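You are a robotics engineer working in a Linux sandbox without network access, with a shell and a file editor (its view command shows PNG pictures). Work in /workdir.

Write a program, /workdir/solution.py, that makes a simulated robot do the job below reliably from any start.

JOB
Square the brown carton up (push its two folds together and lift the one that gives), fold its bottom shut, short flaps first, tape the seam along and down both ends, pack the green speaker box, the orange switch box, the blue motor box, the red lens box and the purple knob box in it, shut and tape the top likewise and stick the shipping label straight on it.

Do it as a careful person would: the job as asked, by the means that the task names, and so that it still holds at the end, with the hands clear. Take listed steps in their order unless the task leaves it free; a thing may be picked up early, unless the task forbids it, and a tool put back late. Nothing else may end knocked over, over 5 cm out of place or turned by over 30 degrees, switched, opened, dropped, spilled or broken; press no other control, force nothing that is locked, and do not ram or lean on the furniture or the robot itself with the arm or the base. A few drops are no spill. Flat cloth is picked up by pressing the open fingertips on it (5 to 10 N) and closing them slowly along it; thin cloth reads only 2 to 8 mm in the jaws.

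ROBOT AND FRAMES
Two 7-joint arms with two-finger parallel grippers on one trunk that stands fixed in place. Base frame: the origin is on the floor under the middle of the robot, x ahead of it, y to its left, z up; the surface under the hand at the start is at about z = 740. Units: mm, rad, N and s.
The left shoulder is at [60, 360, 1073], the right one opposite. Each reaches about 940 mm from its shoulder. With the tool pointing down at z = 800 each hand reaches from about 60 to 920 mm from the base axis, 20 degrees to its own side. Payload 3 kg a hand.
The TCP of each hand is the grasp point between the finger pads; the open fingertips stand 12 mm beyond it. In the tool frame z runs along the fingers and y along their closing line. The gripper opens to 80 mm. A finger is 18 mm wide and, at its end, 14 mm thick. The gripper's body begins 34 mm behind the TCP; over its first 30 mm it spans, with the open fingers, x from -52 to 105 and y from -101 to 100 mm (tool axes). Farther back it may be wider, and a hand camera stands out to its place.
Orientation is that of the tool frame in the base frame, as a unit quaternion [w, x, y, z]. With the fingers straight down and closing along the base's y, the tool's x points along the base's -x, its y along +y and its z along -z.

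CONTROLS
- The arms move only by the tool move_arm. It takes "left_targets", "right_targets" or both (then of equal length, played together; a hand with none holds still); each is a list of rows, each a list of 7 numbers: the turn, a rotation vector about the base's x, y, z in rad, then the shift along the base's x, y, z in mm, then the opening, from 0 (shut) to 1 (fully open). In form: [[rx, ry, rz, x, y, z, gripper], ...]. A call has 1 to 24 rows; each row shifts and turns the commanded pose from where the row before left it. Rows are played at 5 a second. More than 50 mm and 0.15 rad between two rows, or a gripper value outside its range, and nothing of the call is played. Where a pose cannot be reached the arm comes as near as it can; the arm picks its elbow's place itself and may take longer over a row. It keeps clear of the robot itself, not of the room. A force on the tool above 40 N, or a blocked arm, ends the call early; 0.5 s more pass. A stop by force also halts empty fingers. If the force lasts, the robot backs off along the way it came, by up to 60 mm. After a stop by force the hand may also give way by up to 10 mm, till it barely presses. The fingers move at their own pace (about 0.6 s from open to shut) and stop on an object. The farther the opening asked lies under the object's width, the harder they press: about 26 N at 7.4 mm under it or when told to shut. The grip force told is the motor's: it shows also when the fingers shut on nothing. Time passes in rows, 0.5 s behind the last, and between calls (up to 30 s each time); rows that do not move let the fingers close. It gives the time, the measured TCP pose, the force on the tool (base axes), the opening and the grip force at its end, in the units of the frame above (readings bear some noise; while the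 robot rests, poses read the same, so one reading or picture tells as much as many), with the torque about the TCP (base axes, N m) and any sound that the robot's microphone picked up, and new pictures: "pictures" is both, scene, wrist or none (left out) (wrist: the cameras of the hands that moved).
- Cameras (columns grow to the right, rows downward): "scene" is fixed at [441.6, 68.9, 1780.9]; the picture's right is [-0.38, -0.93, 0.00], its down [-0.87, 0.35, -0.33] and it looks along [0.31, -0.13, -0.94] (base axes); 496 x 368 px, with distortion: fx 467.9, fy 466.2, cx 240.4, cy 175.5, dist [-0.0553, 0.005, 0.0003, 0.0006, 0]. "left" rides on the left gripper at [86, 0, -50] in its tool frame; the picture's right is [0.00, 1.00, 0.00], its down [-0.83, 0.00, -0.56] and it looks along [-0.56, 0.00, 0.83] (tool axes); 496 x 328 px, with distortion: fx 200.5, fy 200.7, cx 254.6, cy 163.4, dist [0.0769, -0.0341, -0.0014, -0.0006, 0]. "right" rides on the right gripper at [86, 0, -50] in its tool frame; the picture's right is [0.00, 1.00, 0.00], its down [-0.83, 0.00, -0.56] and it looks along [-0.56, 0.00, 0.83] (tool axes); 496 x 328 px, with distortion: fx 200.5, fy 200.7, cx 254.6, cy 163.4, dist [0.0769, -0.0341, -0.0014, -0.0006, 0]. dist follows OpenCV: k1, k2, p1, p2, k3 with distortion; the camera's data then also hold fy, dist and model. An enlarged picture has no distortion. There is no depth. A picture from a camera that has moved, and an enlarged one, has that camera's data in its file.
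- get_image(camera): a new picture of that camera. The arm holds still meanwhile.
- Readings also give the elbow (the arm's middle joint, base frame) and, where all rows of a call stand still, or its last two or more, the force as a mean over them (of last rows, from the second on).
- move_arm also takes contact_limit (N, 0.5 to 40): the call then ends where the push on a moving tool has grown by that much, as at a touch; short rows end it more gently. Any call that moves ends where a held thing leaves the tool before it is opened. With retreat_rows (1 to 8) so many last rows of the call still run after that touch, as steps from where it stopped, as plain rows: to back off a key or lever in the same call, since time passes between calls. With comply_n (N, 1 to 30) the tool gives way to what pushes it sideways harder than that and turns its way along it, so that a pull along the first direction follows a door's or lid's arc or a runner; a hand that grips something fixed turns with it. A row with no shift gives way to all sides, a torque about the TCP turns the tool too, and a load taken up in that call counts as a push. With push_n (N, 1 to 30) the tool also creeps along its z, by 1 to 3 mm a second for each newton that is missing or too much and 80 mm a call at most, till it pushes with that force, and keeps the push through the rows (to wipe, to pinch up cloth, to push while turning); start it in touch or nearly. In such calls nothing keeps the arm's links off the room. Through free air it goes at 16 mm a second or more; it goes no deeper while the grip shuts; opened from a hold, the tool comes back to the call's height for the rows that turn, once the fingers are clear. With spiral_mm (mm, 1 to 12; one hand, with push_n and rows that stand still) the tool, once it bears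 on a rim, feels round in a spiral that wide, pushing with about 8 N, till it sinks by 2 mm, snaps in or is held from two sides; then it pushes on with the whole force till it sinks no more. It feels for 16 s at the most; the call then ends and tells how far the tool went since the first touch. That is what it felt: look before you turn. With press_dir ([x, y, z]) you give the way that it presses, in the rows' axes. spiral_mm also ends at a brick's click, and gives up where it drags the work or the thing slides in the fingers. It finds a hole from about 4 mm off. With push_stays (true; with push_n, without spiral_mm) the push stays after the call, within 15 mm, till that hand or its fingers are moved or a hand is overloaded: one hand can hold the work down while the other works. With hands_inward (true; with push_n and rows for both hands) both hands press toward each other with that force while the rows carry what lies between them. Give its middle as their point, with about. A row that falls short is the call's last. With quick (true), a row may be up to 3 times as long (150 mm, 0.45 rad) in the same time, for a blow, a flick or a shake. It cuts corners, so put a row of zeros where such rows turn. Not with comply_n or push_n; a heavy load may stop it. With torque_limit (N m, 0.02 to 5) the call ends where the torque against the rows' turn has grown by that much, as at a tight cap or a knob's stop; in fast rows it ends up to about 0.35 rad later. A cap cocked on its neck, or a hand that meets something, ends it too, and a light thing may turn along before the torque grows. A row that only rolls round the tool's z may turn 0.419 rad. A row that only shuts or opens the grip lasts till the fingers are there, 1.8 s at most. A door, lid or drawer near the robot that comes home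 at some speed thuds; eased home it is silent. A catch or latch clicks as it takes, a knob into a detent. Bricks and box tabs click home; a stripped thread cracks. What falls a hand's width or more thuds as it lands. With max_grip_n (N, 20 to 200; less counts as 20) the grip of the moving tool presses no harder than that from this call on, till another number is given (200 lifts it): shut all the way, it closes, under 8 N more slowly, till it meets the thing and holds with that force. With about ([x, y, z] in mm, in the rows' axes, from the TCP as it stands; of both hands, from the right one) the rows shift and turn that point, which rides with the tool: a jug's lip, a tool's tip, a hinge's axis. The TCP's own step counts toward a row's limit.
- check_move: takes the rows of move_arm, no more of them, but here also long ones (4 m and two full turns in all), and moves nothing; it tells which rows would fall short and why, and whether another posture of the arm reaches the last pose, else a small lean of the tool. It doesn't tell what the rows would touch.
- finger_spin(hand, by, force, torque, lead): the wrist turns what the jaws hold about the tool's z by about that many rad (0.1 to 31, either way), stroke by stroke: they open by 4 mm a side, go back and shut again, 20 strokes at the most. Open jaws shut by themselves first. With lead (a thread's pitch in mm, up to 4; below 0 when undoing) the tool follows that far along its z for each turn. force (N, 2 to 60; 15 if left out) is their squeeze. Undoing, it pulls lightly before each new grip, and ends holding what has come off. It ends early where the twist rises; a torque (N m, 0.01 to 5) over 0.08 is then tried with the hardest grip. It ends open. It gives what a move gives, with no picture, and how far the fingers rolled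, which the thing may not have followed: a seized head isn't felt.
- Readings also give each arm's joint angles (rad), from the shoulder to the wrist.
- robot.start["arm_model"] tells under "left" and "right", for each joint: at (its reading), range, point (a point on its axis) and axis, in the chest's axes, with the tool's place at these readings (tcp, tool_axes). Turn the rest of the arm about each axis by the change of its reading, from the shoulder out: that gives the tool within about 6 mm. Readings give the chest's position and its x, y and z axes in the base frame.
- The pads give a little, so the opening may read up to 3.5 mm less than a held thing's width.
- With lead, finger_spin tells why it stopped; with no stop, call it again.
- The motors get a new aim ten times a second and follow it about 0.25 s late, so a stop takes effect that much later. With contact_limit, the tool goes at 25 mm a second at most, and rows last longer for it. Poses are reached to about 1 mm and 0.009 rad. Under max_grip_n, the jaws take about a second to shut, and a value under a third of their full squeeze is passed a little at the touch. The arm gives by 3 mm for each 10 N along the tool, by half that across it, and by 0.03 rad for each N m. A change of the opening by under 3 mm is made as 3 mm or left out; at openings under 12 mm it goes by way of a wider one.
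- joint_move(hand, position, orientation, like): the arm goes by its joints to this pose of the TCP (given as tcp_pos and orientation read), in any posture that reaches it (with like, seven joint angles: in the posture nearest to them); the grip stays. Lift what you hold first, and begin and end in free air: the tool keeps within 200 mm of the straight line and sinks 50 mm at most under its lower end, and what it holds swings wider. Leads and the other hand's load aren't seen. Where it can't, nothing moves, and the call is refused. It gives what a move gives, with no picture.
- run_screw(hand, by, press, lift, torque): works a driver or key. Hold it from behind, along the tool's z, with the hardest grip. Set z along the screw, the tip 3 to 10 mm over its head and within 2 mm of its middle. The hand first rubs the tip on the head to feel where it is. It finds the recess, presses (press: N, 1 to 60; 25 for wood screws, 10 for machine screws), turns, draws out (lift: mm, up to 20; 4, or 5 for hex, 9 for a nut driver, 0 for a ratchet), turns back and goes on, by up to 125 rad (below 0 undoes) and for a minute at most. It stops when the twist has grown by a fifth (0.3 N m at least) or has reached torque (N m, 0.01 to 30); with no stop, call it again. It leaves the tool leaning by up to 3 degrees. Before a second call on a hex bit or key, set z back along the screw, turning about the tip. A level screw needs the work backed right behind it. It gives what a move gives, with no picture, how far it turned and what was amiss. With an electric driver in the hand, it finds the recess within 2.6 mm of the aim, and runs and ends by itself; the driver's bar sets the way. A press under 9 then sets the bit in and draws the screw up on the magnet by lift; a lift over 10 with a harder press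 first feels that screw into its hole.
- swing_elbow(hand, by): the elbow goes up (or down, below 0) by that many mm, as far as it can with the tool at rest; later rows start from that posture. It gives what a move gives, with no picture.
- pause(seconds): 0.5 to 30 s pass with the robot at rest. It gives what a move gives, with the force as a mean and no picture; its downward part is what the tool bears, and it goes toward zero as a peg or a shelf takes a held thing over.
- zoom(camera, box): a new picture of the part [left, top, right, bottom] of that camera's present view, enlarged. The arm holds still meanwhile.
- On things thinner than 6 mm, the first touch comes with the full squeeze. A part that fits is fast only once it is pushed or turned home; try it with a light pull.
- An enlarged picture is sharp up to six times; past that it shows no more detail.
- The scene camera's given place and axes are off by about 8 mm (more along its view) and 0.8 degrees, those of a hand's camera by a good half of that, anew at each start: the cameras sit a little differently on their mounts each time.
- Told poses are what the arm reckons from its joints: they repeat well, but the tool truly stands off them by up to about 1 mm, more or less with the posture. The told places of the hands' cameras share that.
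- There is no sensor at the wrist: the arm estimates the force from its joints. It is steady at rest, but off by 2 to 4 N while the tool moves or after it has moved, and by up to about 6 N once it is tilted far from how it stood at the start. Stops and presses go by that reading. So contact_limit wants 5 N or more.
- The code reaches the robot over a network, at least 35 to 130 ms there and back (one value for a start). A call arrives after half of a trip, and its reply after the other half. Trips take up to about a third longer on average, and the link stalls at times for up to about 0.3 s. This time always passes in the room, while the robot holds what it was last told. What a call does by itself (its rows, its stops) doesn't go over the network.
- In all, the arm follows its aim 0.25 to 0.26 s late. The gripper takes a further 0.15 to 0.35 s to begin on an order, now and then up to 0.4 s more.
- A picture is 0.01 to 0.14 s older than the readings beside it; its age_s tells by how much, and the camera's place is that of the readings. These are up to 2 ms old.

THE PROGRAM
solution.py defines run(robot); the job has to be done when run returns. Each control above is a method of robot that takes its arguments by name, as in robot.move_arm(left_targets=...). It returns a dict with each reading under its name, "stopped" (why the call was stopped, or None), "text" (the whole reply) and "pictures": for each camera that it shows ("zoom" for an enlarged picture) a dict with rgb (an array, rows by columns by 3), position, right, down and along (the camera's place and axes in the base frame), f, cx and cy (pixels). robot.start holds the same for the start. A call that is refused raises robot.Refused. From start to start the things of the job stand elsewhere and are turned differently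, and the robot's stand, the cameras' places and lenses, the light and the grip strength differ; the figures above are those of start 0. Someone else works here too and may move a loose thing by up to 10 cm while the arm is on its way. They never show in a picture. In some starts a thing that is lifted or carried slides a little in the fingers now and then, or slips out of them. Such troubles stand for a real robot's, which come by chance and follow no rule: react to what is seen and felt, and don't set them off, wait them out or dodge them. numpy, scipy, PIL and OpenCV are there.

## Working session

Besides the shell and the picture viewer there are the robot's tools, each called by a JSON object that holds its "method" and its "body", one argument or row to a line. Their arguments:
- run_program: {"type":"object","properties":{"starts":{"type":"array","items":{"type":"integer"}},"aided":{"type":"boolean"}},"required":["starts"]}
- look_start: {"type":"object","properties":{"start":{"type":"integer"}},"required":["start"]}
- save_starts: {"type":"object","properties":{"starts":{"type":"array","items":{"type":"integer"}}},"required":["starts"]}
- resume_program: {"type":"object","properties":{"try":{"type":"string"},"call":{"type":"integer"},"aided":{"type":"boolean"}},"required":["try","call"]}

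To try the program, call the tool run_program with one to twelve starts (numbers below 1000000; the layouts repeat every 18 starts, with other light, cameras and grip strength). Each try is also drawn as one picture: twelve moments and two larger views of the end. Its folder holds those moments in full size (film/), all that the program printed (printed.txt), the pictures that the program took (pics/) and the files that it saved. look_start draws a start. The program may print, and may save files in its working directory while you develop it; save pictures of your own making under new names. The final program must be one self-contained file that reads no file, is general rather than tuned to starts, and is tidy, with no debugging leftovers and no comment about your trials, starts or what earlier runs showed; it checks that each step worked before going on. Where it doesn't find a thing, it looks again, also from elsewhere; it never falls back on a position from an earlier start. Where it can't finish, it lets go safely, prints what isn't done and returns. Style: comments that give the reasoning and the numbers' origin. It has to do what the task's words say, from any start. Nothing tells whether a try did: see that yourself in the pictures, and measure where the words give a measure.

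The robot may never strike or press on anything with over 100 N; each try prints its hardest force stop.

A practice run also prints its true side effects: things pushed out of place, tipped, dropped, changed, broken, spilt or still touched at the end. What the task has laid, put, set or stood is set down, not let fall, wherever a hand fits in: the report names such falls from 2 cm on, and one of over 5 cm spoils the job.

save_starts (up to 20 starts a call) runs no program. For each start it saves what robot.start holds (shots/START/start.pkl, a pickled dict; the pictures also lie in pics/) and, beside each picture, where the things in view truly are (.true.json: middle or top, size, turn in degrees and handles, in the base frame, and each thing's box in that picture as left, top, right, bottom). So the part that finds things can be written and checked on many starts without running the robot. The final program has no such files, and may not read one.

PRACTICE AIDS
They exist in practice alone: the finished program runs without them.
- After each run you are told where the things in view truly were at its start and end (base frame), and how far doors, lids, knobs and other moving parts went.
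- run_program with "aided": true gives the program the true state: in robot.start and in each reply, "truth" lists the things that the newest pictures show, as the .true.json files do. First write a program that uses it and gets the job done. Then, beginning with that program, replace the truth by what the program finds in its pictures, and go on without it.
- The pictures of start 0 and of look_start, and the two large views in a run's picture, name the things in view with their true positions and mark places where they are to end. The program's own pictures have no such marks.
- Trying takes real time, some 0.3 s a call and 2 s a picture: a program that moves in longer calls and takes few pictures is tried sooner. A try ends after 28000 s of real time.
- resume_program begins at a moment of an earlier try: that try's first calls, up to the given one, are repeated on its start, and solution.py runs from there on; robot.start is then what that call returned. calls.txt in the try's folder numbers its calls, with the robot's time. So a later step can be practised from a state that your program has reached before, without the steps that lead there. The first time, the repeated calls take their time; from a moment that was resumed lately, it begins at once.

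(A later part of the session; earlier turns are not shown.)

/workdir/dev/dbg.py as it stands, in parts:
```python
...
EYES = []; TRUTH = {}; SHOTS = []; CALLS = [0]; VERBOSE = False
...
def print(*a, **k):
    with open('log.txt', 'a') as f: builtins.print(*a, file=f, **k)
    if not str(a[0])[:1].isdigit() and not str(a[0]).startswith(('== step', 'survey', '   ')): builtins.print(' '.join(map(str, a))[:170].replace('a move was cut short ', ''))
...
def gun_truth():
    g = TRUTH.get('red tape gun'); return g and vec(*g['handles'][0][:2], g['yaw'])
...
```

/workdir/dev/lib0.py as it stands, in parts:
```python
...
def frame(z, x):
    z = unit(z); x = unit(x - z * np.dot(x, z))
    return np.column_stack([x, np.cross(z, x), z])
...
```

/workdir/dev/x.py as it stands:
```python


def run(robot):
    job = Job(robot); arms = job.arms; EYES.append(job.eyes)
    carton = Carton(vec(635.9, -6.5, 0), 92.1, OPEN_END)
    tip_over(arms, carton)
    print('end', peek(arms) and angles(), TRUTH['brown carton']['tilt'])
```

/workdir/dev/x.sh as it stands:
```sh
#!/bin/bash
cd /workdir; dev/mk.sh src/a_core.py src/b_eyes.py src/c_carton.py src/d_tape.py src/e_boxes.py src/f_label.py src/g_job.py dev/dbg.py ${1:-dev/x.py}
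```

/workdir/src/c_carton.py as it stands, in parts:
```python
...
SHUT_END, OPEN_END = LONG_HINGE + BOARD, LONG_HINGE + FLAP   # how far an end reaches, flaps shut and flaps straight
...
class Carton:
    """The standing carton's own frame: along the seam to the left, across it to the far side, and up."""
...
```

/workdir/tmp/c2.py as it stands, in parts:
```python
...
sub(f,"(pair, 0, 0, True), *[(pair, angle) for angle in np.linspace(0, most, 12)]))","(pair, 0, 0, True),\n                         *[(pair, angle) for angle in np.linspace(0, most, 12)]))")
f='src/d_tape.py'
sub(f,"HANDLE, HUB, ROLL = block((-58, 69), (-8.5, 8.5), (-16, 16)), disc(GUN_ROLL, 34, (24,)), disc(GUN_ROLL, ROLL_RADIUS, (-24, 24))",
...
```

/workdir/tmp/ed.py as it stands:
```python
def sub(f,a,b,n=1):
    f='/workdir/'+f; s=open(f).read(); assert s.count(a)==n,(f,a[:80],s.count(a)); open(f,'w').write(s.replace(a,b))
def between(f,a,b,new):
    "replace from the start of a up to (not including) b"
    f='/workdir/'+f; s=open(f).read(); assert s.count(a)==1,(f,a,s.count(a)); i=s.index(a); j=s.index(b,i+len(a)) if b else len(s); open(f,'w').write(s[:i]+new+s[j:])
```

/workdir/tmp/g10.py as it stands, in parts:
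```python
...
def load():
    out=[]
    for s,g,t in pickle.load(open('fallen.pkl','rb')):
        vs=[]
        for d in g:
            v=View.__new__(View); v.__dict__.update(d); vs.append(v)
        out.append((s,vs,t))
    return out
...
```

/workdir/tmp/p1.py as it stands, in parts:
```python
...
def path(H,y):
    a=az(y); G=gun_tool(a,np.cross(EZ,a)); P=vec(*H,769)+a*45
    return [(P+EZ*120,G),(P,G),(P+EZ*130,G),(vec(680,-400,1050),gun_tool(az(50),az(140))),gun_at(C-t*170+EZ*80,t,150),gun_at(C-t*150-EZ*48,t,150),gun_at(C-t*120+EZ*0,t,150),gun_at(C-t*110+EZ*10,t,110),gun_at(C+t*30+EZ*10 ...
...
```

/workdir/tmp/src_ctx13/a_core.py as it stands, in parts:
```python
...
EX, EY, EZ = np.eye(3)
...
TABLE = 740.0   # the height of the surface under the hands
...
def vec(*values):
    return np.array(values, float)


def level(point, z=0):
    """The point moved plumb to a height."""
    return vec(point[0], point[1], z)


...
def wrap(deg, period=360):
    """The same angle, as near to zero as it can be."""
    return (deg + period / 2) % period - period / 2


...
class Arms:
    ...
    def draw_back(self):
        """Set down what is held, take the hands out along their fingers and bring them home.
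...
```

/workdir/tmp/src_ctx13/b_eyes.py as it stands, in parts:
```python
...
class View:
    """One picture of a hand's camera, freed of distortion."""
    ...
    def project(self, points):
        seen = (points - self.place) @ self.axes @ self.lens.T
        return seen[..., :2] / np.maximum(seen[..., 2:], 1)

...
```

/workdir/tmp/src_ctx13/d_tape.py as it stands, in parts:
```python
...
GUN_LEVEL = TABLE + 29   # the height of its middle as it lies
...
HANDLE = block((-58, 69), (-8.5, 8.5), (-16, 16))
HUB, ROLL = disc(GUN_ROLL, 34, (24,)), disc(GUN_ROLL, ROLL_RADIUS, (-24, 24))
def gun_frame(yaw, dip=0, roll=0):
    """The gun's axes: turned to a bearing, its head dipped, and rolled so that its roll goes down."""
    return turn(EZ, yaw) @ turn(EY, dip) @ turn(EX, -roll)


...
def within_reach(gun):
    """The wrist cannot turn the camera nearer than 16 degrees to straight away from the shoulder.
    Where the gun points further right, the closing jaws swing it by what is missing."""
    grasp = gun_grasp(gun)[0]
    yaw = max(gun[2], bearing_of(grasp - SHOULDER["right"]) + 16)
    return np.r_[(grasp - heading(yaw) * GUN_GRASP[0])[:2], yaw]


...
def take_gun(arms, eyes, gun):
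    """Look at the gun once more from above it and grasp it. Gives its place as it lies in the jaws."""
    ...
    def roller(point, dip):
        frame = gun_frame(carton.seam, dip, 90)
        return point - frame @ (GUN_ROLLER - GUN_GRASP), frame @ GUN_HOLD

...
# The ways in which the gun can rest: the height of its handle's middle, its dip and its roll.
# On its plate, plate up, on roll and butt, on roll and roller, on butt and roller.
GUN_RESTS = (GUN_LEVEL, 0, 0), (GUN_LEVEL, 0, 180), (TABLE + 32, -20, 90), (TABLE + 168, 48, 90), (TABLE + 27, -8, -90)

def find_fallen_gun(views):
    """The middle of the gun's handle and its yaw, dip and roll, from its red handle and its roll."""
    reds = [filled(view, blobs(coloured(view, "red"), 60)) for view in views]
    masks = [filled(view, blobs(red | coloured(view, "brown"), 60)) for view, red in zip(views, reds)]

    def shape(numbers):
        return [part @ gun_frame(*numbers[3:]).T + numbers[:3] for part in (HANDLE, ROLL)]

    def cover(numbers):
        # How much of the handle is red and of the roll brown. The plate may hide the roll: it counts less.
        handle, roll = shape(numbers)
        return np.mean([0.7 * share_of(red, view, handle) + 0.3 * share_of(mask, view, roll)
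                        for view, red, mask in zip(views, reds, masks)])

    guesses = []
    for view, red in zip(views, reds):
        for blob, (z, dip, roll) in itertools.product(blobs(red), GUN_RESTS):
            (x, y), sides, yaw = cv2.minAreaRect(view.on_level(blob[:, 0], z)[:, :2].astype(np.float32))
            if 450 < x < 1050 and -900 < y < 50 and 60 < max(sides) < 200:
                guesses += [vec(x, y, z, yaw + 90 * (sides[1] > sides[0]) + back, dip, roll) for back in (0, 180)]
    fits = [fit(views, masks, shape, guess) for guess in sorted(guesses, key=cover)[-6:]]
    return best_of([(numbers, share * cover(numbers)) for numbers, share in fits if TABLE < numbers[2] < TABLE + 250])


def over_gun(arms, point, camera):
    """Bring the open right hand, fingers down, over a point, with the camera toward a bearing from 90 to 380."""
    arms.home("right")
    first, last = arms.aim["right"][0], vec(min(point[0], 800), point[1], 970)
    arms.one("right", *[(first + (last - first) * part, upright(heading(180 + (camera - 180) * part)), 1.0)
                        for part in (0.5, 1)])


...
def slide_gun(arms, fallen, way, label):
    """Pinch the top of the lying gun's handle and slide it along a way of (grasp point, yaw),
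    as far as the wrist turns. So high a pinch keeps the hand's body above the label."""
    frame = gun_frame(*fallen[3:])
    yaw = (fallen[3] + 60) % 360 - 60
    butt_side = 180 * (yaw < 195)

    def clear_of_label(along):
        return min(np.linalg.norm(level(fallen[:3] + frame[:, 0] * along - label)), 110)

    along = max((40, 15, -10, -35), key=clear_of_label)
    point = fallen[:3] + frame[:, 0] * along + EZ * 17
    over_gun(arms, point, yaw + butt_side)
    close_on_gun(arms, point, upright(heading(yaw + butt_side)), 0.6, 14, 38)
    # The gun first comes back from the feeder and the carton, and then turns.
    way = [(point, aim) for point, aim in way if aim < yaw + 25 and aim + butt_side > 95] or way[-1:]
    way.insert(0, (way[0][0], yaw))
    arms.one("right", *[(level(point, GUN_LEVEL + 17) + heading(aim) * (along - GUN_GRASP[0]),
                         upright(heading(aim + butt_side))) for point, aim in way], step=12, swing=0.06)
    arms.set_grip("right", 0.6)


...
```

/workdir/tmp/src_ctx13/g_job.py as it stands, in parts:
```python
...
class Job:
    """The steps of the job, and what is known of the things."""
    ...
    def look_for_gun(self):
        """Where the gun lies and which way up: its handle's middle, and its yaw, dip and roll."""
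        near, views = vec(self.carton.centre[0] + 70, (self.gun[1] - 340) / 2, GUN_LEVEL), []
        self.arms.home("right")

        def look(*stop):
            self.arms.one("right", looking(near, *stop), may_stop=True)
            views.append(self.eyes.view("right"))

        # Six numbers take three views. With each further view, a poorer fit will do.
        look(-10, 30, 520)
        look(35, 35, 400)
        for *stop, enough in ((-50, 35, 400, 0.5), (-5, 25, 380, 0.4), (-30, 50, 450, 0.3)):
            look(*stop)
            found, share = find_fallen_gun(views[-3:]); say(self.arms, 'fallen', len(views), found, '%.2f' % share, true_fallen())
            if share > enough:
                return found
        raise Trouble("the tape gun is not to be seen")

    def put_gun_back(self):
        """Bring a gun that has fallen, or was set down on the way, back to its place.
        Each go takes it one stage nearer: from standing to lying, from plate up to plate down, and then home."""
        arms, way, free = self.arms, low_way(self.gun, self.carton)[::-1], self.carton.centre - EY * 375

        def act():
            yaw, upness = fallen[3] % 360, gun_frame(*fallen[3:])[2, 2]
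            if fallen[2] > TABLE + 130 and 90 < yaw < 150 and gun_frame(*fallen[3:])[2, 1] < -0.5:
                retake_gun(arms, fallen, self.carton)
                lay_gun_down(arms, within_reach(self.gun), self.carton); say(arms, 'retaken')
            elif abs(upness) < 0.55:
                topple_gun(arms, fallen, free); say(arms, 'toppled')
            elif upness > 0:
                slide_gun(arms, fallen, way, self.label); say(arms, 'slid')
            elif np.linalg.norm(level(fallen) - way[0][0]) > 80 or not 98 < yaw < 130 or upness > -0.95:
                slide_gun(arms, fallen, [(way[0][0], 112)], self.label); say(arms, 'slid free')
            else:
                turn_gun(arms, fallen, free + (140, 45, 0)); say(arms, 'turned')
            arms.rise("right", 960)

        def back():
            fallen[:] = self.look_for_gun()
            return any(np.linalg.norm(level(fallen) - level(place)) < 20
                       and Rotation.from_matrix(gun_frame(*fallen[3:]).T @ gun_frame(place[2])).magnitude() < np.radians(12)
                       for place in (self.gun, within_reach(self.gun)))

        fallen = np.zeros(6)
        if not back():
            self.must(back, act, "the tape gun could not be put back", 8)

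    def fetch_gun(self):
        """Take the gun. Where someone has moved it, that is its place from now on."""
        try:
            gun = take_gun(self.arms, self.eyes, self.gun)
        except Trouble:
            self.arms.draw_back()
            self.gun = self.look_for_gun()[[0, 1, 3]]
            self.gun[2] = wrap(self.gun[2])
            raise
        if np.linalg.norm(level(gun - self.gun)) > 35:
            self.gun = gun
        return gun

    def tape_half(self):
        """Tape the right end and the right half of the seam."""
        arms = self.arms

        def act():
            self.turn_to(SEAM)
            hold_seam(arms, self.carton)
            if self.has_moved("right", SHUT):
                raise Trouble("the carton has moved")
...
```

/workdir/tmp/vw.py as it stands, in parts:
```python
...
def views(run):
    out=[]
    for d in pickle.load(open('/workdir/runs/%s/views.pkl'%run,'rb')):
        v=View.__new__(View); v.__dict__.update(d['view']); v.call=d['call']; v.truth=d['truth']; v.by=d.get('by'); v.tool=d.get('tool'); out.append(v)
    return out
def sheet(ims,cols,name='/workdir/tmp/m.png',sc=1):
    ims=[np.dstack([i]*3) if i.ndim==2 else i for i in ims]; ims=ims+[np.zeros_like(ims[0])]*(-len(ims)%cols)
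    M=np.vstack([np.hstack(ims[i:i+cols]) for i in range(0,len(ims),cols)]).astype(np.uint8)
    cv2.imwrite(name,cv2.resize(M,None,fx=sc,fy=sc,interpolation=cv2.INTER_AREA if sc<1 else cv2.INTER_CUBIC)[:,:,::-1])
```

View /workdir/runs/085_start5011/film.png

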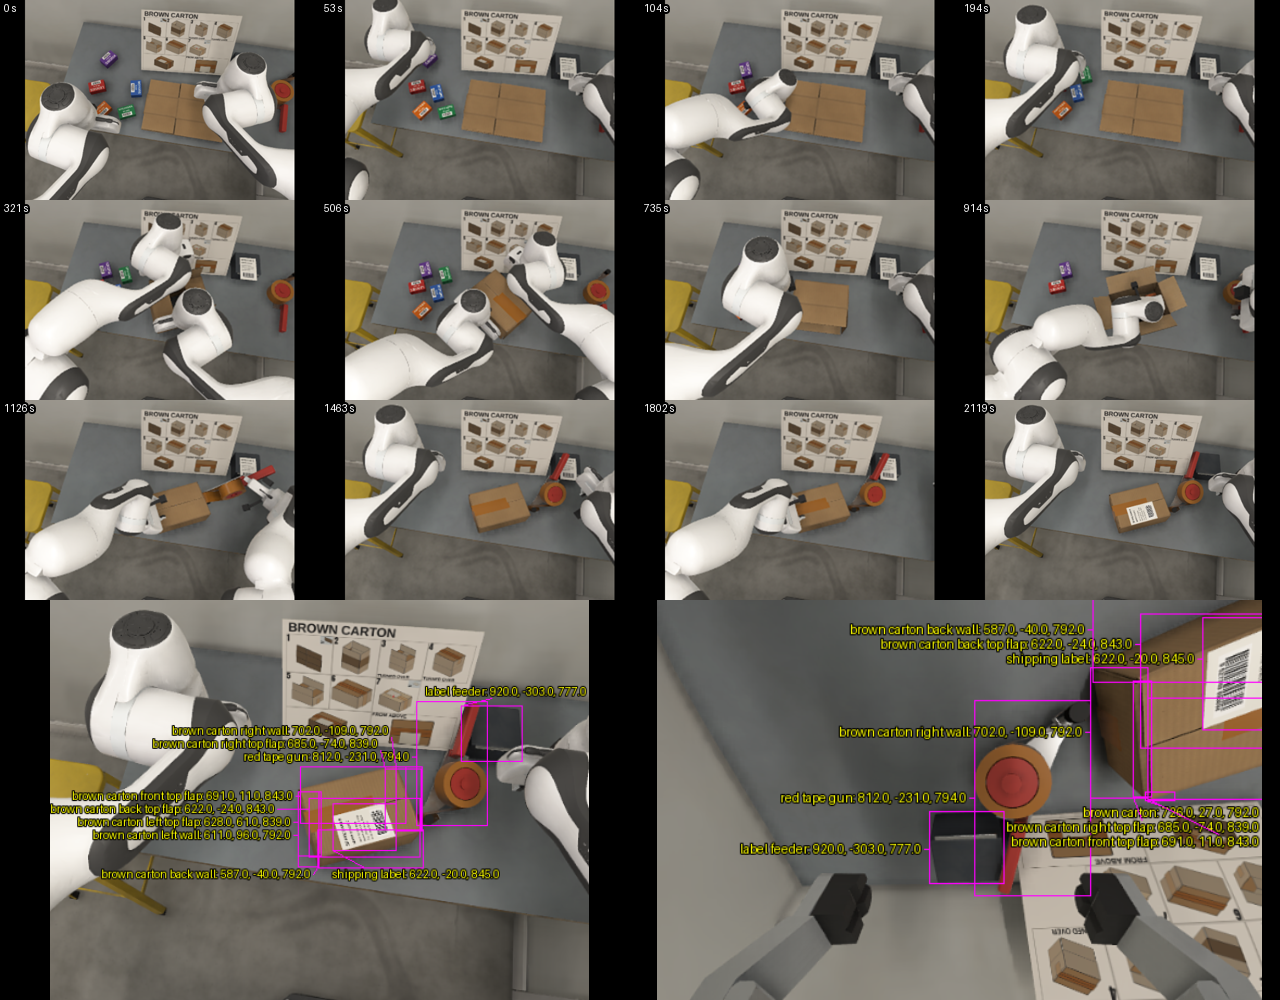

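```bash
cd /workdir && cat tmp/vw.py && cat src/b_eyes.py
```

```text
import pickle,sys,time,numpy as np,cv2
for f in ('a_core','b_eyes','c_carton','d_tape','e_boxes','f_label'): exec(open('/workdir/src/%s.py'%f).read())
say=note_contrast=lambda *a:None
np.set_printoptions(precision=1,suppress=True,linewidth=200)
def views(run):
    out=[]
    for d in pickle.load(open('/workdir/runs/%s/views.pkl'%run,'rb')):
        v=View.__new__(View); v.__dict__.update(d['view']); v.call=d['call']; v.truth=d['truth']; v.by=d.get('by'); v.tool=d.get('tool'); out.append(v)
    return out
def sheet(ims,cols,name='/workdir/tmp/m.png',sc=1):
    ims=[np.dstack([i]*3) if i.ndim==2 else i for i in ims]; ims=ims+[np.zeros_like(ims[0])]*(-len(ims)%cols)
    M=np.vstack([np.hstack(ims[i:i+cols]) for i in range(0,len(ims),cols)]).astype(np.uint8)
    cv2.imwrite(name,cv2.resize(M,None,fx=sc,fy=sc,interpolation=cv2.INTER_AREA if sc<1 else cv2.INTER_CUBIC)[:,:,::-1])

# ---------------------------------------------------------------- seeing

CAMERA, CAMERA_LEAN = vec(86, 0, -50), 34.2   # a hand camera's place on the tool, and its lean toward the fingers


def looking(target, bearing, tilt, distance):
    """The waypoint from which a hand's camera faces a bearing and sees a point, tilt degrees off plumb."""
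    sight = heading(bearing) * sind(tilt) - EZ * cosd(tilt)
    return placed(target - sight * distance, upright(-heading(bearing), CAMERA_LEAN - tilt), CAMERA, 1.0)


class View:
    """One picture of a hand's camera, freed of distortion."""

    def __init__(self, hand, picture):
        self.hand = hand
        self.lens = np.array([[picture["f"], 0, picture["cx"]], [0, picture["fy"], picture["cy"]], [0, 0, 1]])
        self.rgb = cv2.undistort(np.asarray(picture["rgb"]), self.lens, vec(*picture["dist"]))
        self.told = vec(*picture["position"]), np.column_stack([picture[k] for k in ("right", "down", "along")])
        self.place, self.axes = self.told
        # Known pixels: inside the picture and clear of the open fingers in its lowest third.
        self.known = cv2.erode(self.rgb.any(axis=2).astype(np.uint8), np.ones((5, 5)), borderValue=0) > 0
        for side in (1, -1):
            finger = vec((68, 64), (112, 64), (215, 175), (110, 175), (68, 110)) * (side, 1) + self.lens[:2, 2]
            self.known &= cv2.fillPoly(np.zeros(self.known.shape), [finger.astype(np.int32)], 1) == 0

    def mount(self, error):
        """Allow for how the camera sits on its mount: a shift and a turn, in its own axes."""
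        place, axes = self.told
        self.place, self.axes = place + axes @ error[:3], axes @ Rotation.from_rotvec(error[3:]).as_matrix()
        return self

    def balance(self, gains):
        self.rgb = np.clip(self.rgb * gains, 0, 255).astype(np.uint8)
        return self

    def project(self, points):
        seen = (points - self.place) @ self.axes @ self.lens.T
        return seen[..., :2] / np.maximum(seen[..., 2:], 1)

    def rays(self, pixels):
        return np.c_[pixels, np.ones(len(pixels))] @ np.linalg.inv(self.lens).T @ self.axes.T

    def on_level(self, pixels, z):
        """Where the pixels' rays come down to a height."""
        rays = self.rays(pixels)
        return self.place + rays * (z - self.place[2]) / np.minimum(rays[:, 2:], -0.05)


def white_balance(views):
    """The gains for red, green and blue that make the table a plain mid grey in one camera's views.
    Of what lies in the table's plane, the bluer half is bare table and the rest mostly card."""
    table, seen = block(range(580, 841, 8), range(-650, 421, 8), (TABLE,)), []
    for view in views:
        pixels = view.project(table)
        pixels = pixels[sample(np.pad(view.known, 1) * 1.0, pixels + 1) > 0.99].astype(int)
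        seen.append(cv2.blur(view.rgb, (5, 5))[pixels[:, 1], pixels[:, 0]] + 0.5)
    seen = np.vstack(seen)
    warmth = seen[:, 0] / seen[:, 2]
    seen = seen[warmth < np.median(warmth)]
    return 95 / np.median(seen[:, 1]) / np.median(seen / seen[:, 1:2], axis=0)


def calibrate(views):
    """How both cameras sit on their mounts. Two rays to one spot of the room must meet."""
    sift, spots = cv2.SIFT_create(contrastThreshold=0.02), []
    for view in views:
        keys, looks = sift.detectAndCompute(cv2.cvtColor(view.rgb, cv2.COLOR_RGB2GRAY), view.known.astype(np.uint8))
        spots.append((vec(*[key.pt for key in keys]), looks))
    pairs = []
    for i, j in itertools.combinations(range(len(views)), 2):
        same = np.array([(a.queryIdx, a.trainIdx) for a, b in cv2.BFMatcher().knnMatch(spots[i][1], spots[j][1], k=2)
                         if a.distance < 0.75 * b.distance])
        if len(same) > 5:
            pairs.append((views[i], views[j], spots[i][0][same[:, 0]], spots[j][0][same[:, 1]]))
    # The mounts are good to about 3 mm and 0.3 degrees on each axis: that is the unit of the unknowns.
    spread = np.repeat([3, np.radians(0.3)], 3)

    def misses(errors):
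        for view in views:
            view.mount(errors.reshape(2, 6)[HANDS.index(view.hand)] * spread)
        pixels = []
        for one, other, here, there in pairs:
            a, b, base = one.rays(here), other.rays(there), unit(other.place - one.place)
            slope = np.hypot(np.linalg.norm(np.cross(base, a), axis=1), np.linalg.norm(np.cross(base, b), axis=1))
            pixels.append(np.cross(a, b) @ base / slope * one.lens[0, 0])
        return np.concatenate(pixels)

    # False pairs miss by many pixels; they lose their weight as the scale shrinks.
    errors = np.zeros(12)
    for scale in (2, 1, 0.4):
        weights = 1 / (1 + (misses(errors) / scale) ** 2)
        errors = least_squares(lambda e: np.r_[misses(e) * weights / scale / 2, e], errors).x
    misses(errors)
    return dict(zip(HANDS, errors.reshape(2, 6) * spread))


# Hue (degrees, from and to) and saturation (percent, from and to) of each colour after the white balance.
# Orange and brown share their hues; the card is the duller one.
COLOURS = {"green": (95, 165, 30, 100), "orange": (12, 26, 58, 100), "blue": (205, 242, 38, 100),
           "red": (-18, 11, 42, 100), "purple": (252, 305, 28, 100), "brown": (20, 42, 32, 100)}


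def coloured(view, colour):
    hue, saturation, value = np.moveaxis(cv2.cvtColor(cv2.GaussianBlur(view.rgb, (3, 3), 0.7).astype(np.float32),
                                                      cv2.COLOR_RGB2HSV), 2, 0)
    first, last, least, most = COLOURS[colour]
    return ((hue - first) % 360 < last - first) & (least < saturation * 100) & (saturation * 100 <= most) & (value > 22)


def blobs(mask, smallest=25):
    """The outer contours of the mask's patches of at least so many pixels."""
    closed = cv2.morphologyEx(mask.astype(np.uint8), cv2.MORPH_CLOSE, np.ones((3, 3)))
    found = cv2.findContours(closed, cv2.RETR_EXTERNAL, cv2.CHAIN_APPROX_NONE)[0]
    return [blob for blob in found if cv2.contourArea(blob) >= smallest]


def filled(view, shapes):
    mask = np.zeros(view.known.shape, np.uint8)
    for shape in shapes:
        cv2.fillPoly(mask, [shape], 1)
    return mask


def silhouette(view, corners):
    return filled(view, [cv2.convexHull(view.project(corners).astype(np.int32))]) & view.known


def in_sight(view, corners):
    """How much of a convex thing is inside the picture and clear of the fingers."""
    area = cv2.contourArea(cv2.convexHull(view.project(corners).astype(np.float32)))
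    return min(1.0, np.sum(silhouette(view, corners)) / area)


def share_of(mask, view, corners):
    """How much of a convex thing's silhouette the mask covers."""
    inside = silhouette(view, corners)
    return np.sum(inside & mask) / (np.sum(inside) + 1)


def depth_map(mask):
    """For each pixel, how far inside the mask it lies; below zero outside."""
    inside, outside = (cv2.distanceTransform(m, cv2.DIST_L2, cv2.DIST_MASK_PRECISE) for m in (mask, 1 - mask))
    return np.clip(inside.astype(float) - outside + 0.5 - mask, -60, 60)


def sample(image, pixels):
    return map_coordinates(image, [pixels[..., 1], pixels[..., 0]], order=1, mode="nearest")


def outline(view, parts):
    """Points on the outline of a thing made of convex parts, as weights on the parts' corners."""
    pixels = view.project(np.vstack(parts))
    corner, weights, hulls, first = np.eye(len(pixels)), [], [], 0
    for part in parts:
        hull = first + cv2.convexHull(pixels[first:first + len(part)].astype(np.float32), returnPoints=False)[:, 0]
        hulls.append(np.round(pixels[hull]).astype(np.int32))
        for a, b in zip(hull, np.roll(hull, 1)):
            count = int(min(np.linalg.norm(pixels[a] - pixels[b]), 400) / 3) + 1
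            weights += [corner[a] * t + corner[b] * (1 - t) for t in (np.arange(count) + 0.5) / count]
        first += len(part)
    weights = np.array(weights)
    at, whole = view.project(weights @ np.vstack(parts)), filled(view, blobs(filled(view, hulls)))
    return weights[(sample(depth_map(whole), at) < 1.6) & (sample(view.known * 1.0, at) > 0.99)]


def fit(views, masks, shape, guess, scales=(6, 2, 1)):
    """Lay the outline of shape(numbers) on the edge of the masks.
    Gives the numbers, and the share of the outline that lies within 2 pixels of an edge."""
    maps, numbers = [depth_map(mask) for mask in masks], np.r_[guess, 0.0]
    for scale in scales:
        outlines = [outline(view, shape(numbers[:-1])) for view in views]
        if sum(map(len, outlines)) < 15:
            return guess, 0.0

        def misses(values):
            # The last number takes up the blur, which makes a mask a little too fat or too thin.
            corners = np.vstack(shape(values[:-1]))
            off = [sample(depths, view.project(weights @ corners)) - np.tanh(values[-1])
                   for view, depths, weights in zip(views, maps, outlines)]
            return np.concatenate(off + [(values - np.r_[guess, 0]) * 0.01])

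        found = least_squares(misses, numbers, loss="cauchy", f_scale=scale, max_nfev=25)
        numbers = found.x
    return numbers[:-1], float(np.mean(abs(found.fun[:-len(numbers)]) < 2))


def block(xs, ys, zs):
    """Every point with one of the xs, one of the ys and one of the zs: from two of each, a block's corners."""
    return vec(*itertools.product(xs, ys, zs))


def posed(parts, x, y, yaw):
    return [part @ turn(EZ, yaw).T + (x, y, 0) for part in parts]


def best_fit(views, masks, shape, guesses, enough=0.85):
    """The best fit from several first guesses, which are tried until one is good enough."""
    best = None, 0.0
    for guess in guesses:
        best = best_of([best, fit(views, masks, shape, vec(*guess))])
        if best[1] > enough:
            break
    return best


def best_of(fits):
    """Of several (numbers, share), the one with the greatest share."""
    return max(fits, key=lambda found: found[1], default=(None, 0.0))


def middle_of(view, blob, z):
    moments = cv2.moments(blob)
    return view.on_level(vec((moments["m10"], moments["m01"])) / moments["m00"], z)[0]


class Eyes:
    """Takes pictures with the hands' cameras."""

    def __init__(self, arms):
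        self.arms = arms
        self.errors = {hand: np.zeros(6) for hand in HANDS}
        self.gains = {hand: np.ones(3) for hand in HANDS}

    def view(self, hand):
        picture = self.arms.call("get_image", camera=hand)["pictures"][hand]
        return View(hand, picture).mount(self.errors[hand]).balance(self.gains[hand])

    def survey(self):
        """Look over the whole table with both hands, and calibrate their cameras on the way."""
        def pose(hand, x, y, z, bearing, tilt, distance):
            return looking(vec(x, y * SIDE[hand], z), bearing * SIDE[hand], tilt, distance)

        # Five views for each hand fan out from its own side, over the back of the table, to its middle.
        # They overlap widely, which the calibration needs.
        stops = ((800, 330, 740, 35, 35, 430), (760, 260, 740, 0, 30, 480), (900, 150, 800, 0, 55, 400),
                 (820, 60, 740, -40, 35, 430), (760, 40, 740, -80, 30, 400))
        for hand in reversed(HANDS):
            self.arms.posture(hand, *pose(hand, *stops[0])[:2], (0.15, 0.25, 0.05, 1.8, 0, 1.05, 0.8))
        views = []
        for stop in stops:
            self.arms.move(**both(pose, stop))
            views += [self.view(hand) for hand in HANDS]
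        self.errors = calibrate(views)
        self.gains = {hand: white_balance([view for view in views if view.hand == hand]) for hand in HANDS}
        return [view.balance(self.gains[view.hand]) for view in views]

    def overview(self, point, bearing, tilt):
        """Raise the hands and look at a point from its left and its right."""
        self.arms.home(*HANDS)
        self.arms.move(**{hand: [looking(point, -bearing * SIDE[hand], tilt, 400)] for hand in HANDS}, may_stop=True)
        return [self.view(hand) for hand in HANDS]

    def search(self, hand, finder, near, name, good=0.8):
        """Look toward a place, from one side after another, until the finder is sure.
        Every view is well off plumb: from straight above, the lamps' glare washes out colours."""
        best = None, 0.0
        for twist, tilt, distance in ((0, 36, 330), (-35, 36, 330), (30, 45, 360), (-10, 30, 520)):
            bearing = bearing_of(near - SHOULDER[hand]) + twist * SIDE[hand]
            self.arms.rise(hand, 960, 1.0)
            self.arms.posture(hand, *looking(near, bearing, tilt, distance)[:2], HOME_JOINTS, may_stop=True)
            view = self.view(hand)
            best = best_of([best, finder(view)]); say(self.arms, 'search', name, best)
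            if best[1] > good:
                break
            if best[1] > 0.3:
                near = level(best[0], near[2])
        if best[1] < 0.5:
            raise Trouble("the %s is not to be seen" % name)
        return best[0], view
```

```bash
cd /workdir && cat > tmp/s1.py <<'EOF'
exec(open('tmp/vw.py').read())
V=[v for v in views('085_start5011') if 'look_for_gun' in v.by]
print([v.call for v in V])
P=vec(886.4,-258.9,843.8,162.5,22.3,21.9)
ims=[]
for v in V[:5]+V[10:11]:
    im=v.rgb.copy()
    for part in (HANDLE,ROLL):
        cv2.polylines(im,[cv2.convexHull(v.project(part@gun_frame(*P[3:]).T+P[:3]).astype(np.int32))],True,(0,255,0),1)
    ims.append(im)
sheet(ims,3)
EOF
python3 tmp/s1.py; grep -h " fallen " runs/07[1-9]_*/log.txt runs/08*/log.txt | grep -v gripped | sed 's/L \[[^]]*\] R \[[^]]*\]//' | awk '{$1="";print}' | cut -c1-90 | head -150 | column -c 200 | head -80
```

```text
[742, 744, 746, 748, 750, 766, 768, 770, 772, 774, 813, 815, 817, 854, 856, 858, 860, 862, 899, 901, 903, 905, 907, 944, 946, 948, 950, 987, 989, 991, 993, 1030, 1032, 1034, 1036, 1038, 1075, 1077, 1079, 1081, 1083, 1120, 1122, 1124, 1126, 1128]bash: column: command not found
```

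View /workdir/tmp/m.png

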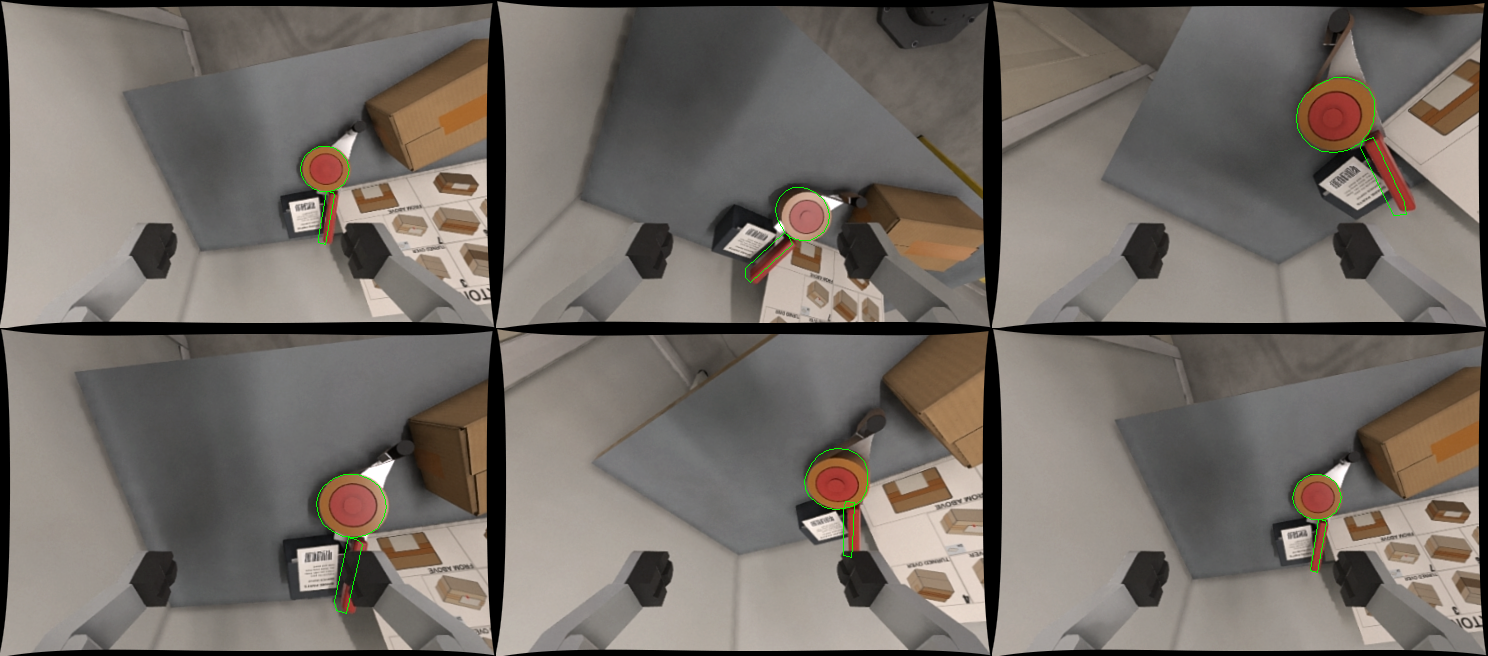

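```bash
cd /workdir && cat > tmp/s2.py <<'EOF'
exec(open('tmp/vw.py').read())
import glob,os
S=[]
for r in sorted(glob.glob('runs/0[6-9]*_start*/views.pkl')):
    run=r.split('/')[1]
    try: V=[v for v in views(run) if v.by and 'look_for_gun' in v.by]
    except Exception as e: print(run,e); continue
    G=[]
    for v in V:
        if G and v.call-G[-1][-1].call<=2: G[-1].append(v)
        else: G.append([v])
    for g in G: S.append((run,[dict(v.__dict__,truth=None) for v in g]))
pickle.dump(S,open('tmp/gunsets.pkl','wb')); print(len(S),sum(len(g)>3 for _,g in S))
EOF
time python3 tmp/s2.py
cat > tmp/s3.py <<'EOF'
exec(open('tmp/vw.py').read())
if len(sys.argv)>2: exec(open(sys.argv[2]).read())
from multiprocessing import Pool
S=pickle.load(open('tmp/gunsets.pkl','rb'))
def mk(d):
    v=View.__new__(View); v.__dict__.update(d); return v
def job(k):
    run,g=S[k]; g=[mk(d) for d in g]; out=[]
    for n in range(3,len(g)+1):
        t=time.time(); f,s=find_fallen_gun(g[n-3:n]); out.append((run,g[n-1].call,f,s,time.time()-t))
    return out
cv2.setNumThreads(1)
with Pool(2) as p: R=sum(p.map(job,range(len(S))),[])
pickle.dump(R,open('tmp/gun_%s.pkl'%sys.argv[1],'wb'))
print(len(R),'mean t',np.mean([r[4] for r in R]),'share>0.5',sum(r[3]>0.5 for r in R))
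for r in R:
    if r[3]<0.5: print(r[0],r[1],r[2],'%.2f'%r[3])
EOF
time python3 tmp/s3.py old
```

```text
149 10
167 mean t 0.8727645745534383 share>0.5 140
065_start12 230 [ 485.7 -394.6  756.    35.6   -4.8  180.2] 0.50
065_start9 268 [ 709.5 -419.3  759.    99.3   -1.8  188.1] 0.42
065_start9 270 [ 710.1 -420.7  761.3   99.4   -5.5  174.4] 0.40
065_start9 272 [ 709.5 -419.7  761.2   99.4   -3.4  181.2] 0.41
085_start5011 746 [ 838.5 -227.8  811.1  143.2   40.1  219.9] 0.14
085_start5011 748 [ 802.  -253.7  812.5   53.4    7.4  114.2] 0.12
085_start5011 750 [ 888.3 -261.2  836.6  183.4   26.7 -166.7] 0.34
085_start5011 770 [ 845.6 -229.7  816.6  145.3   24.9  211.1] 0.13
085_start5011 772 [ 726.5 -266.8  850.5   24.8   40.4   68.3] 0.19
085_start5011 774 [ 791.2 -250.1  877.4   10.7   46.9   24.5] 0.12
085_start5011 858 [ 845.7 -222.4  796.2  152.5   30.4  214.7] 0.14
085_start5011 860 [ 789.9 -200.   755.8  313.9  -53.8 -139.7] 0.09
085_start5011 903 [ 717.9 -232.6  883.1  347.4   48.8   64. ] 0.18
085_start5011 905 [ 817.  -274.3  785.5  384.2   12.7   -4.6] 0.07
085_start5011 907 [ 814.5 -238.   843.9  347.4   42.5  -94.3] 0.21
085_start5011 948 [ 844.9 -220.8  799.   153.2   30.1  217. ] 0.13
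085_start5011 950 [ 871.9 -253.5  836.7  163.3   10.3  -65.7] 0.25
085_start5011 991 [ 849.3 -239.9  818.9  149.1    8.6  205.6] 0.13
085_start5011 1034 [ 827.  -141.4  842.3  251.8   21.6  154.4] 0.15
085_start5011 1036 [ 850.1 -210.4  763.4  -85.2  -61.7  181.5] 0.10
085_start5011 1038 [ 825.9 -233.9  848.4  340.6   25.6   94.1] 0.23
085_start5011 1079 [ 784.9 -216.9  853.9  343.4   66.3   89.8] 0.18
085_start5011 1081 [ 899.5 -261.   798.5  184.5    6.7 -178.5] 0.28
085_start5011 1083 [ 862.  -271.7  785.   359.7   42.  -109. ] 0.12
085_start5011 1124 [ 789.  -239.1  856.3    0.9   70.2   70.8] 0.18
085_start5011 1126 [ 795.8 -198.4  755.   309.7  -55.  -142.9] 0.10
085_start5011 1128 [ 825.4 -234.3  849.1  341.    25.7   93.8] 0.23
real	0m11.633s
user	0m1.263s
sys	0m2.664s

real	1m16.183s
user	2m19.416s
sys	0m3.488s
```

```bash
cd /workdir && cat > tmp/v1.py <<'EOF'
GUN_RESTS = GUN_RESTS + ((TABLE + 100, 22, 15), (TABLE + 100, 22, 165))
EOF
python3 tmp/s3.py v1 tmp/v1.py; cat > tmp/s4.py <<'EOF'
exec(open('tmp/vw.py').read())
A,B=(pickle.load(open('tmp/gun_%s.pkl'%n,'rb')) for n in sys.argv[1:3])
for a,b in zip(A,B):
    d=np.linalg.norm(a[2][:3]-b[2][:3]); r=np.degrees(Rotation.from_matrix(gun_frame(*a[2][3:]).T@gun_frame(*b[2][3:])).magnitude())
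    if d>6 or r>10: print(a[0],a[1],a[2],'%.2f'%a[3],'->',b[2],'%.2f'%b[3])
EOF
python3 tmp/s4.py old v1
```

```text
167 mean t 0.9756322349616867 share>0.5 159
065_start12 230 [ 485.7 -394.6  756.    35.6   -4.8  180.2] 0.50
065_start9 268 [ 709.5 -419.3  759.    99.3   -1.8  188.1] 0.42
065_start9 270 [ 710.1 -420.7  761.3   99.4   -5.5  174.4] 0.40
065_start9 272 [ 709.5 -419.7  761.2   99.4   -3.4  181.2] 0.41
085_start5011 748 [ 798.7 -255.2  816.2   53.4    7.1  118.9] 0.11
085_start5011 750 [ 889.2 -258.5  832.1  184.6   23.5 -162. ] 0.35
085_start5011 772 [ 725.9 -267.7  850.5   24.3   40.5   66.5] 0.18
085_start5011 774 [ 713.5 -262.7  836.1   31.    47.1  221.2] 0.17
085_start5011 746 [ 838.5 -227.8  811.1  143.2   40.1  219.9] 0.14 -> [ 885.7 -249.   843.3  166.4   22.6   21.8] 0.79
085_start5011 770 [ 845.6 -229.7  816.6  145.3   24.9  211.1] 0.13 -> [ 885.9 -258.9  844.6  162.5   22.3   21.6] 0.82
085_start5011 774 [ 791.2 -250.1  877.4   10.7   46.9   24.5] 0.12 -> [ 713.5 -262.7  836.1   31.    47.1  221.2] 0.17
085_start5011 858 [ 845.7 -222.4  796.2  152.5   30.4  214.7] 0.14 -> [ 886.8 -258.2  843.9  162.8   22.5   23.2] 0.80
085_start5011 860 [ 789.9 -200.   755.8  313.9  -53.8 -139.7] 0.09 -> [ 886.  -258.4  844.4  162.6   22.    24.8] 0.81
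085_start5011 903 [ 717.9 -232.6  883.1  347.4   48.8   64. ] 0.18 -> [ 886.4 -258.4  844.5  162.9   22.1   23.8] 0.80
085_start5011 905 [ 817.  -274.3  785.5  384.2   12.7   -4.6] 0.07 -> [ 885.9 -258.5  844.6  162.7   21.5   25. ] 0.82
085_start5011 907 [ 814.5 -238.   843.9  347.4   42.5  -94.3] 0.21 -> [ 886.  -258.4  843.2  162.6   20.3   24.7] 0.88
085_start5011 948 [ 844.9 -220.8  799.   153.2   30.1  217. ] 0.13 -> [ 886.6 -258.   843.8  162.9   22.3   23.3] 0.80
085_start5011 950 [ 871.9 -253.5  836.7  163.3   10.3  -65.7] 0.25 -> [ 886.4 -258.2  844.   162.8   21.9   24.8] 0.81
085_start5011 991 [ 849.3 -239.9  818.9  149.1    8.6  205.6] 0.13 -> [ 886.8 -258.   843.5  163.1   22.1   23.4] 0.79
085_start5011 1034 [ 827.  -141.4  842.3  251.8   21.6  154.4] 0.15 -> [ 887.3 -257.9  843.3  163.    21.9   23.1] 0.79
085_start5011 1036 [ 850.1 -210.4  763.4  -85.2  -61.7  181.5] 0.10 -> [ 886.5 -258.3  843.7  162.8   21.5   24.9] 0.82
085_start5011 1038 [ 825.9 -233.9  848.4  340.6   25.6   94.1] 0.23 -> [ 889.7 -259.2  838.6  162.2   23.1   16.2] 0.86
085_start5011 1079 [ 784.9 -216.9  853.9  343.4   66.3   89.8] 0.18 -> [ 886.4 -257.8  843.7  163.1   22.    23.4] 0.79
085_start5011 1081 [ 899.5 -261.   798.5  184.5    6.7 -178.5] 0.28 -> [ 886.  -258.3  843.9  162.7   21.9   24.3] 0.80
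085_start5011 1083 [ 862.  -271.7  785.   359.7   42.  -109. ] 0.12 -> [ 888.6 -258.7  839.3  162.4   22.    19. ] 0.85
085_start5011 1124 [ 789.  -239.1  856.3    0.9   70.2   70.8] 0.18 -> [ 886.9 -258.1  843.3  162.9   22.5   23.2] 0.80
085_start5011 1126 [ 795.8 -198.4  755.   309.7  -55.  -142.9] 0.10 -> [ 886.5 -258.2  843.2  162.7   22.1   23.9] 0.81
085_start5011 1128 [ 825.4 -234.3  849.1  341.    25.7   93.8] 0.23 -> [ 887.5 -258.5  841.5  162.5   21.6   21.4] 0.86
```

```bash
cd /workdir && python3 - <<'EOF'
s=open('src/d_tape.py').read()
f=s[s.index('def find_fallen_gun'):s.index('def over_gun')]
R="GUN_RESTS = GUN_RESTS + ((TABLE + 100, 22, 15), (TABLE + 100, 22, 165))\n"
open('tmp/v2.py','w').write(R+f.replace('[-6:]','[-14:]'))
EOF
python3 tmp/s3.py v2 tmp/v2.py; python3 tmp/s4.py v1 v2
```

```text
167 mean t 2.1294414868611775 share>0.5 159
065_start12 230 [ 485.7 -394.6  756.    35.6   -4.8  180.2] 0.50
065_start9 268 [ 709.5 -419.3  759.    99.3   -1.8  188.1] 0.42
065_start9 270 [ 710.1 -420.7  761.3   99.4   -5.5  174.4] 0.40
065_start9 272 [ 709.5 -419.7  761.2   99.4   -3.4  181.2] 0.41
085_start5011 748 [ 798.7 -255.2  816.2   53.4    7.1  118.9] 0.11
085_start5011 750 [ 889.2 -258.5  832.1  184.6   23.5 -162. ] 0.35
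085_start5011 772 [ 725.9 -267.7  850.5   24.3   40.5   66.5] 0.18
085_start5011 774 [ 817.9 -239.5  836.6  357.3   47.9 -106.3] 0.17
064_start3 232 [ 744.8 -415.1  767.5  108.    -1.     0.5] 0.85 -> [ 746.1 -414.7  765.5  108.6   -2.4   13.5] 0.85
085_start5011 774 [ 713.5 -262.7  836.1   31.    47.1  221.2] 0.17 -> [ 817.9 -239.5  836.6  357.3   47.9 -106.3] 0.17
```

```bash
cd /workdir && python3 - <<'EOF'
import sys; sys.path.insert(0,'tmp')
from ed import *
between('src/d_tape.py',"# On its plate, plate up, on roll and butt","def find_fallen_gun",'''# On its plate or plate up, and either way with its butt on the label's feeder; on roll and butt, on roll and roller,
# on butt and roller.
GUN_RESTS = ((GUN_LEVEL, 0, 0), (GUN_LEVEL, 0, 180), (TABLE + 100, 22, 15), (TABLE + 100, 22, 165),
             (TABLE + 32, -20, 90), (TABLE + 168, 48, 90), (TABLE + 27, -8, -90))


''')
sub('src/d_tape.py',"point = fallen[:3] + frame[:, 0] * along + EZ * 17","point = fallen[:3] + frame @ vec(along, 0, 17 * np.sign(frame[2, 2]))")
sub('src/g_job.py',"find_fallen_gun(views[-3:])","find_fallen_gun(views)")
between('src/g_job.py',"    def fetch_gun(self):","    def tape_half",'''    def fetch_gun(self):
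        """Take the gun. Where someone has moved it, that is its place from now on."""
        try:
            gun = take_gun(self.arms, self.eyes, self.gun)
        except Trouble:
            self.arms.draw_back()
            found = self.look_for_gun()
            if lies_near(found, self.gun, 130, 35):
                self.gun = vec(*found[:2], wrap(found[3]))
            else:
                self.put_gun_back()
            raise
        if np.linalg.norm(level(gun - self.gun)) > 35:
            self.gun = gun
        return gun

''')
between('src/g_job.py',"            return any(np.linalg.norm(level(fallen) - level(place)) < 20","        fallen = np.zeros(6)",'''            return any(lies_near(fallen, place, 20, 12) for place in (self.gun, within_reach(self.gun)))

''')
sub('src/d_tape.py',"def over_gun(arms, point, camera):",'''def lies_near(fallen, place, mm, deg):
    """Whether the gun lies on its plate within so many mm and degrees of a place (x, y, yaw)."""
    off = Rotation.from_matrix(gun_frame(*fallen[3:]).T @ gun_frame(place[2])).magnitude()
    return np.linalg.norm(level(fallen) - level(place)) < mm and off < np.radians(deg)


def over_gun(arms, point, camera):''')
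s=open('tmp/s3.py').read().replace("g[n-3:n]","g[:n]"); open('tmp/s3.py','w').write(s)
open('dev/x.py','w').write('''

def restore(robot, run, step):
    job = Job(robot); EYES.append(job.eyes)
    for k, v in pickle.load(open('/workdir/runs/%s/states.pkl' % run, 'rb'))[step].items():
        if k in ('errors', 'gains'): setattr(job.eyes, k, v)
        elif k == 'carton': job.carton = v and Carton(*v)
        elif k not in ('calls', 'aim', 'grip'): setattr(job, k, v)
    return job

def run(robot):
    job = restore(robot, '085_start5011', 10); arms = job.arms
    job.carton = Carton(vec(656.7, -5.2, 0), 114.0, SHUT_END)
    try:
        arms.draw_back()
        job.put_gun_back()
        print('back', gun_truth(), job.gun)
    except Trouble as e: print('TROUBLE', e)
    pickle.dump(SHOTS, open('views.pkl', 'wb'))
''')
EOF
python3 tmp/s3.py v3; dev/x.sh; sed -n 725,742p runs/085_start5011/calls.txt | cut -c1-160
```

```text
167 mean t 0.8882683279985439 share>0.5 163
065_start12 230 [ 485.7 -394.6  756.    35.6   -4.8  180.2] 0.50
065_start9 268 [ 709.5 -419.3  759.    99.3   -1.8  188.1] 0.42
065_start9 270 [ 709.5 -420.6  761.4   99.4   -5.3  175.6] 0.41
065_start9 272 [ 708.9 -419.7  761.2   99.1   -2.7  183.8] 0.42
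725 1304.3 s get_image
726 1309.7 s move_arm
727 1313.2 s move_arm
728 1313.3 s get_image
729 1315.4 s move_arm
730 1317.0 s move_arm
731 1318.5 s move_arm
732 1319.7 s move_arm
733 1320.7 s move_arm
734 1326.1 s move_arm
735 1327.3 s move_arm
736 1330.4 s joint_move
737 1334.8 s move_arm
738 1335.6 s joint_move
739 1337.2 s move_arm
740 1338.0 s joint_move
741 1339.4 s move_arm
742 1339.5 s get_image
```

{"method": "resume_program", "body": {
  "try": "085_start5011",
  "call": 738,
  "aided": true
}}

```text
start 5011: the program ran to its end; ended at 1394 s after 32 calls; force stops 0; side effects: none; picture: runs/086_start5011/film.png
truly, at the start (base frame, mm): brown carton middle [672.0, 37.0, 742.0], turned -91.0 degrees; green speaker box middle [613.0, 223.0, 757.0], turned -65.0 degrees; brown carton inside top [628.0, 37.0, 818.0], turned -91.0 degrees; orange switch box middle [602.0, 334.0, 757.0], turned -34.0 degrees; blue motor box middle [733.0, 201.0, 757.0], turned -168.0 degrees; red lens box middle [712.0, 387.0, 757.0], turned 113.0 degrees; purple knob box middle [868.0, 366.0, 757.0], turned 147.0 degrees; shipping label middle [894.0, -304.0, 815.0], turned -87.0 degrees; brown carton back wall middle [671.0, -113.0, 751.0], turned to 178.0 degrees (shut 90.0, open 0.0); brown carton back bottom flap middle [582.0, -112.0, 751.0], turned to 0.0 degrees (shut 90.0, open 0.0); brown carton back top flap middle [760.0, -114.0, 751.0], turned to 0.0 degrees (shut 90.0, open 0.0); brown carton front bottom flap middle [583.0, 37.0, 742.0], turned to 0.0 degrees (shut 90.0, open 0.0); brown carton left wall middle [673.0, 72.0, 748.0], turned to 2.0 degrees (shut 90.0, open 0.0); brown carton left bottom flap middle [588.0, 73.0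, 748.0], turned to 0.0 degrees (shut 90.0, open 0.0); brown carton front top flap middle [761.0, 36.0, 742.0], turned to 0.0 degrees (shut 90.0, open 0.0); brown carton left top flap middle [758.0, 71.0, 748.0], turned to 0.0 degrees (shut 90.0, open 0.0)
truly, at the end (base frame, mm): brown carton middle [726.0, 29.0, 792.0], turned -66.0 degrees; green speaker box middle [677.0, -80.0, 764.0], turned 25.0 degrees; brown carton inside top [656.0, -3.0, 748.0], turned -66.0 degrees; orange switch box middle [613.0, 59.0, 764.0], turned -156.0 degrees; blue motor box middle [641.0, -11.0, 760.0], turned 24.0 degrees; red lens box middle [670.0, -64.0, 798.0], turned -155.0 degrees; purple knob box middle [618.0, 44.0, 798.0], turned 23.0 degrees; shipping label middle [894.0, -304.0, 815.0], turned -87.0 degrees; brown carton right top flap middle [686.0, -73.0, 839.0], turned to 89.7 degrees (shut 90.0, open 0.0); brown carton left top flap middle [628.0, 63.0, 839.0], turned to 89.7 degrees (shut 90.0, open 0.0); brown carton right wall middle [702.0, -107.0, 792.0], turned to 88.1 degrees (shut 90.0, open 0.0); brown carton left wall middle [611.0, 97.0, 792.0], turned to 88.1 degrees (shut 90.0, open 0.0); brown carton back top flap middle [623.0, -23.0, 843.0], turned to 90.0 degrees (shut 90.0, open 0.0); brown carton front top flap middle [691.0, 13.0, 843.0], turned to 90.0 degrees (shut 90.0, open 0.0); red tape gun middle [778.0, -478.0, 769.0], turned -6.0 degrees; brown carton back wall middle [588.0, -38.0, 792.0], turned to 91.9 degrees (shut 90.0, open 0.0)
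truly, parts that move: brown carton back wall turns from 90 (shut) to 0 (open) degrees: 178 at the start, 45 to 178 on the way, 91.9 at the end; brown carton back bottom flap turns from 90 (shut) to 0 (open) degrees: 0 at the start, -2.2 to 90.3 on the way, 90 at the end; brown carton back top flap turns from 90 (shut) to 0 (open) degrees: 0 at the start, -89.9 to 90 on the way, 90 at the end; brown carton front bottom flap turns from 90 (shut) to 0 (open) degrees: 0 at the start, 0 to 90.3 on the way, 90 at the end; brown carton left wall turns from 90 (shut) to 0 (open) degrees: 2 at the start, 2 to 135 on the way, 88.1 at the end; brown carton left bottom flap turns from 90 (shut) to 0 (open) degrees: 0 at the start, 0 to 146.9 on the way, 89.7 at the end; brown carton front top flap turns from 90 (shut) to 0 (open) degrees: 0 at the start, -91.9 to 90.1 on the way, 90 at the end; brown carton left top flap turns from 90 (shut) to 0 (open) degrees: 0 at the start, -110.2 to 107.3 on the way, 89.7 at the end
back [ 683. -486.   -6.] [ 686.4 -486.1   -6. ]
```

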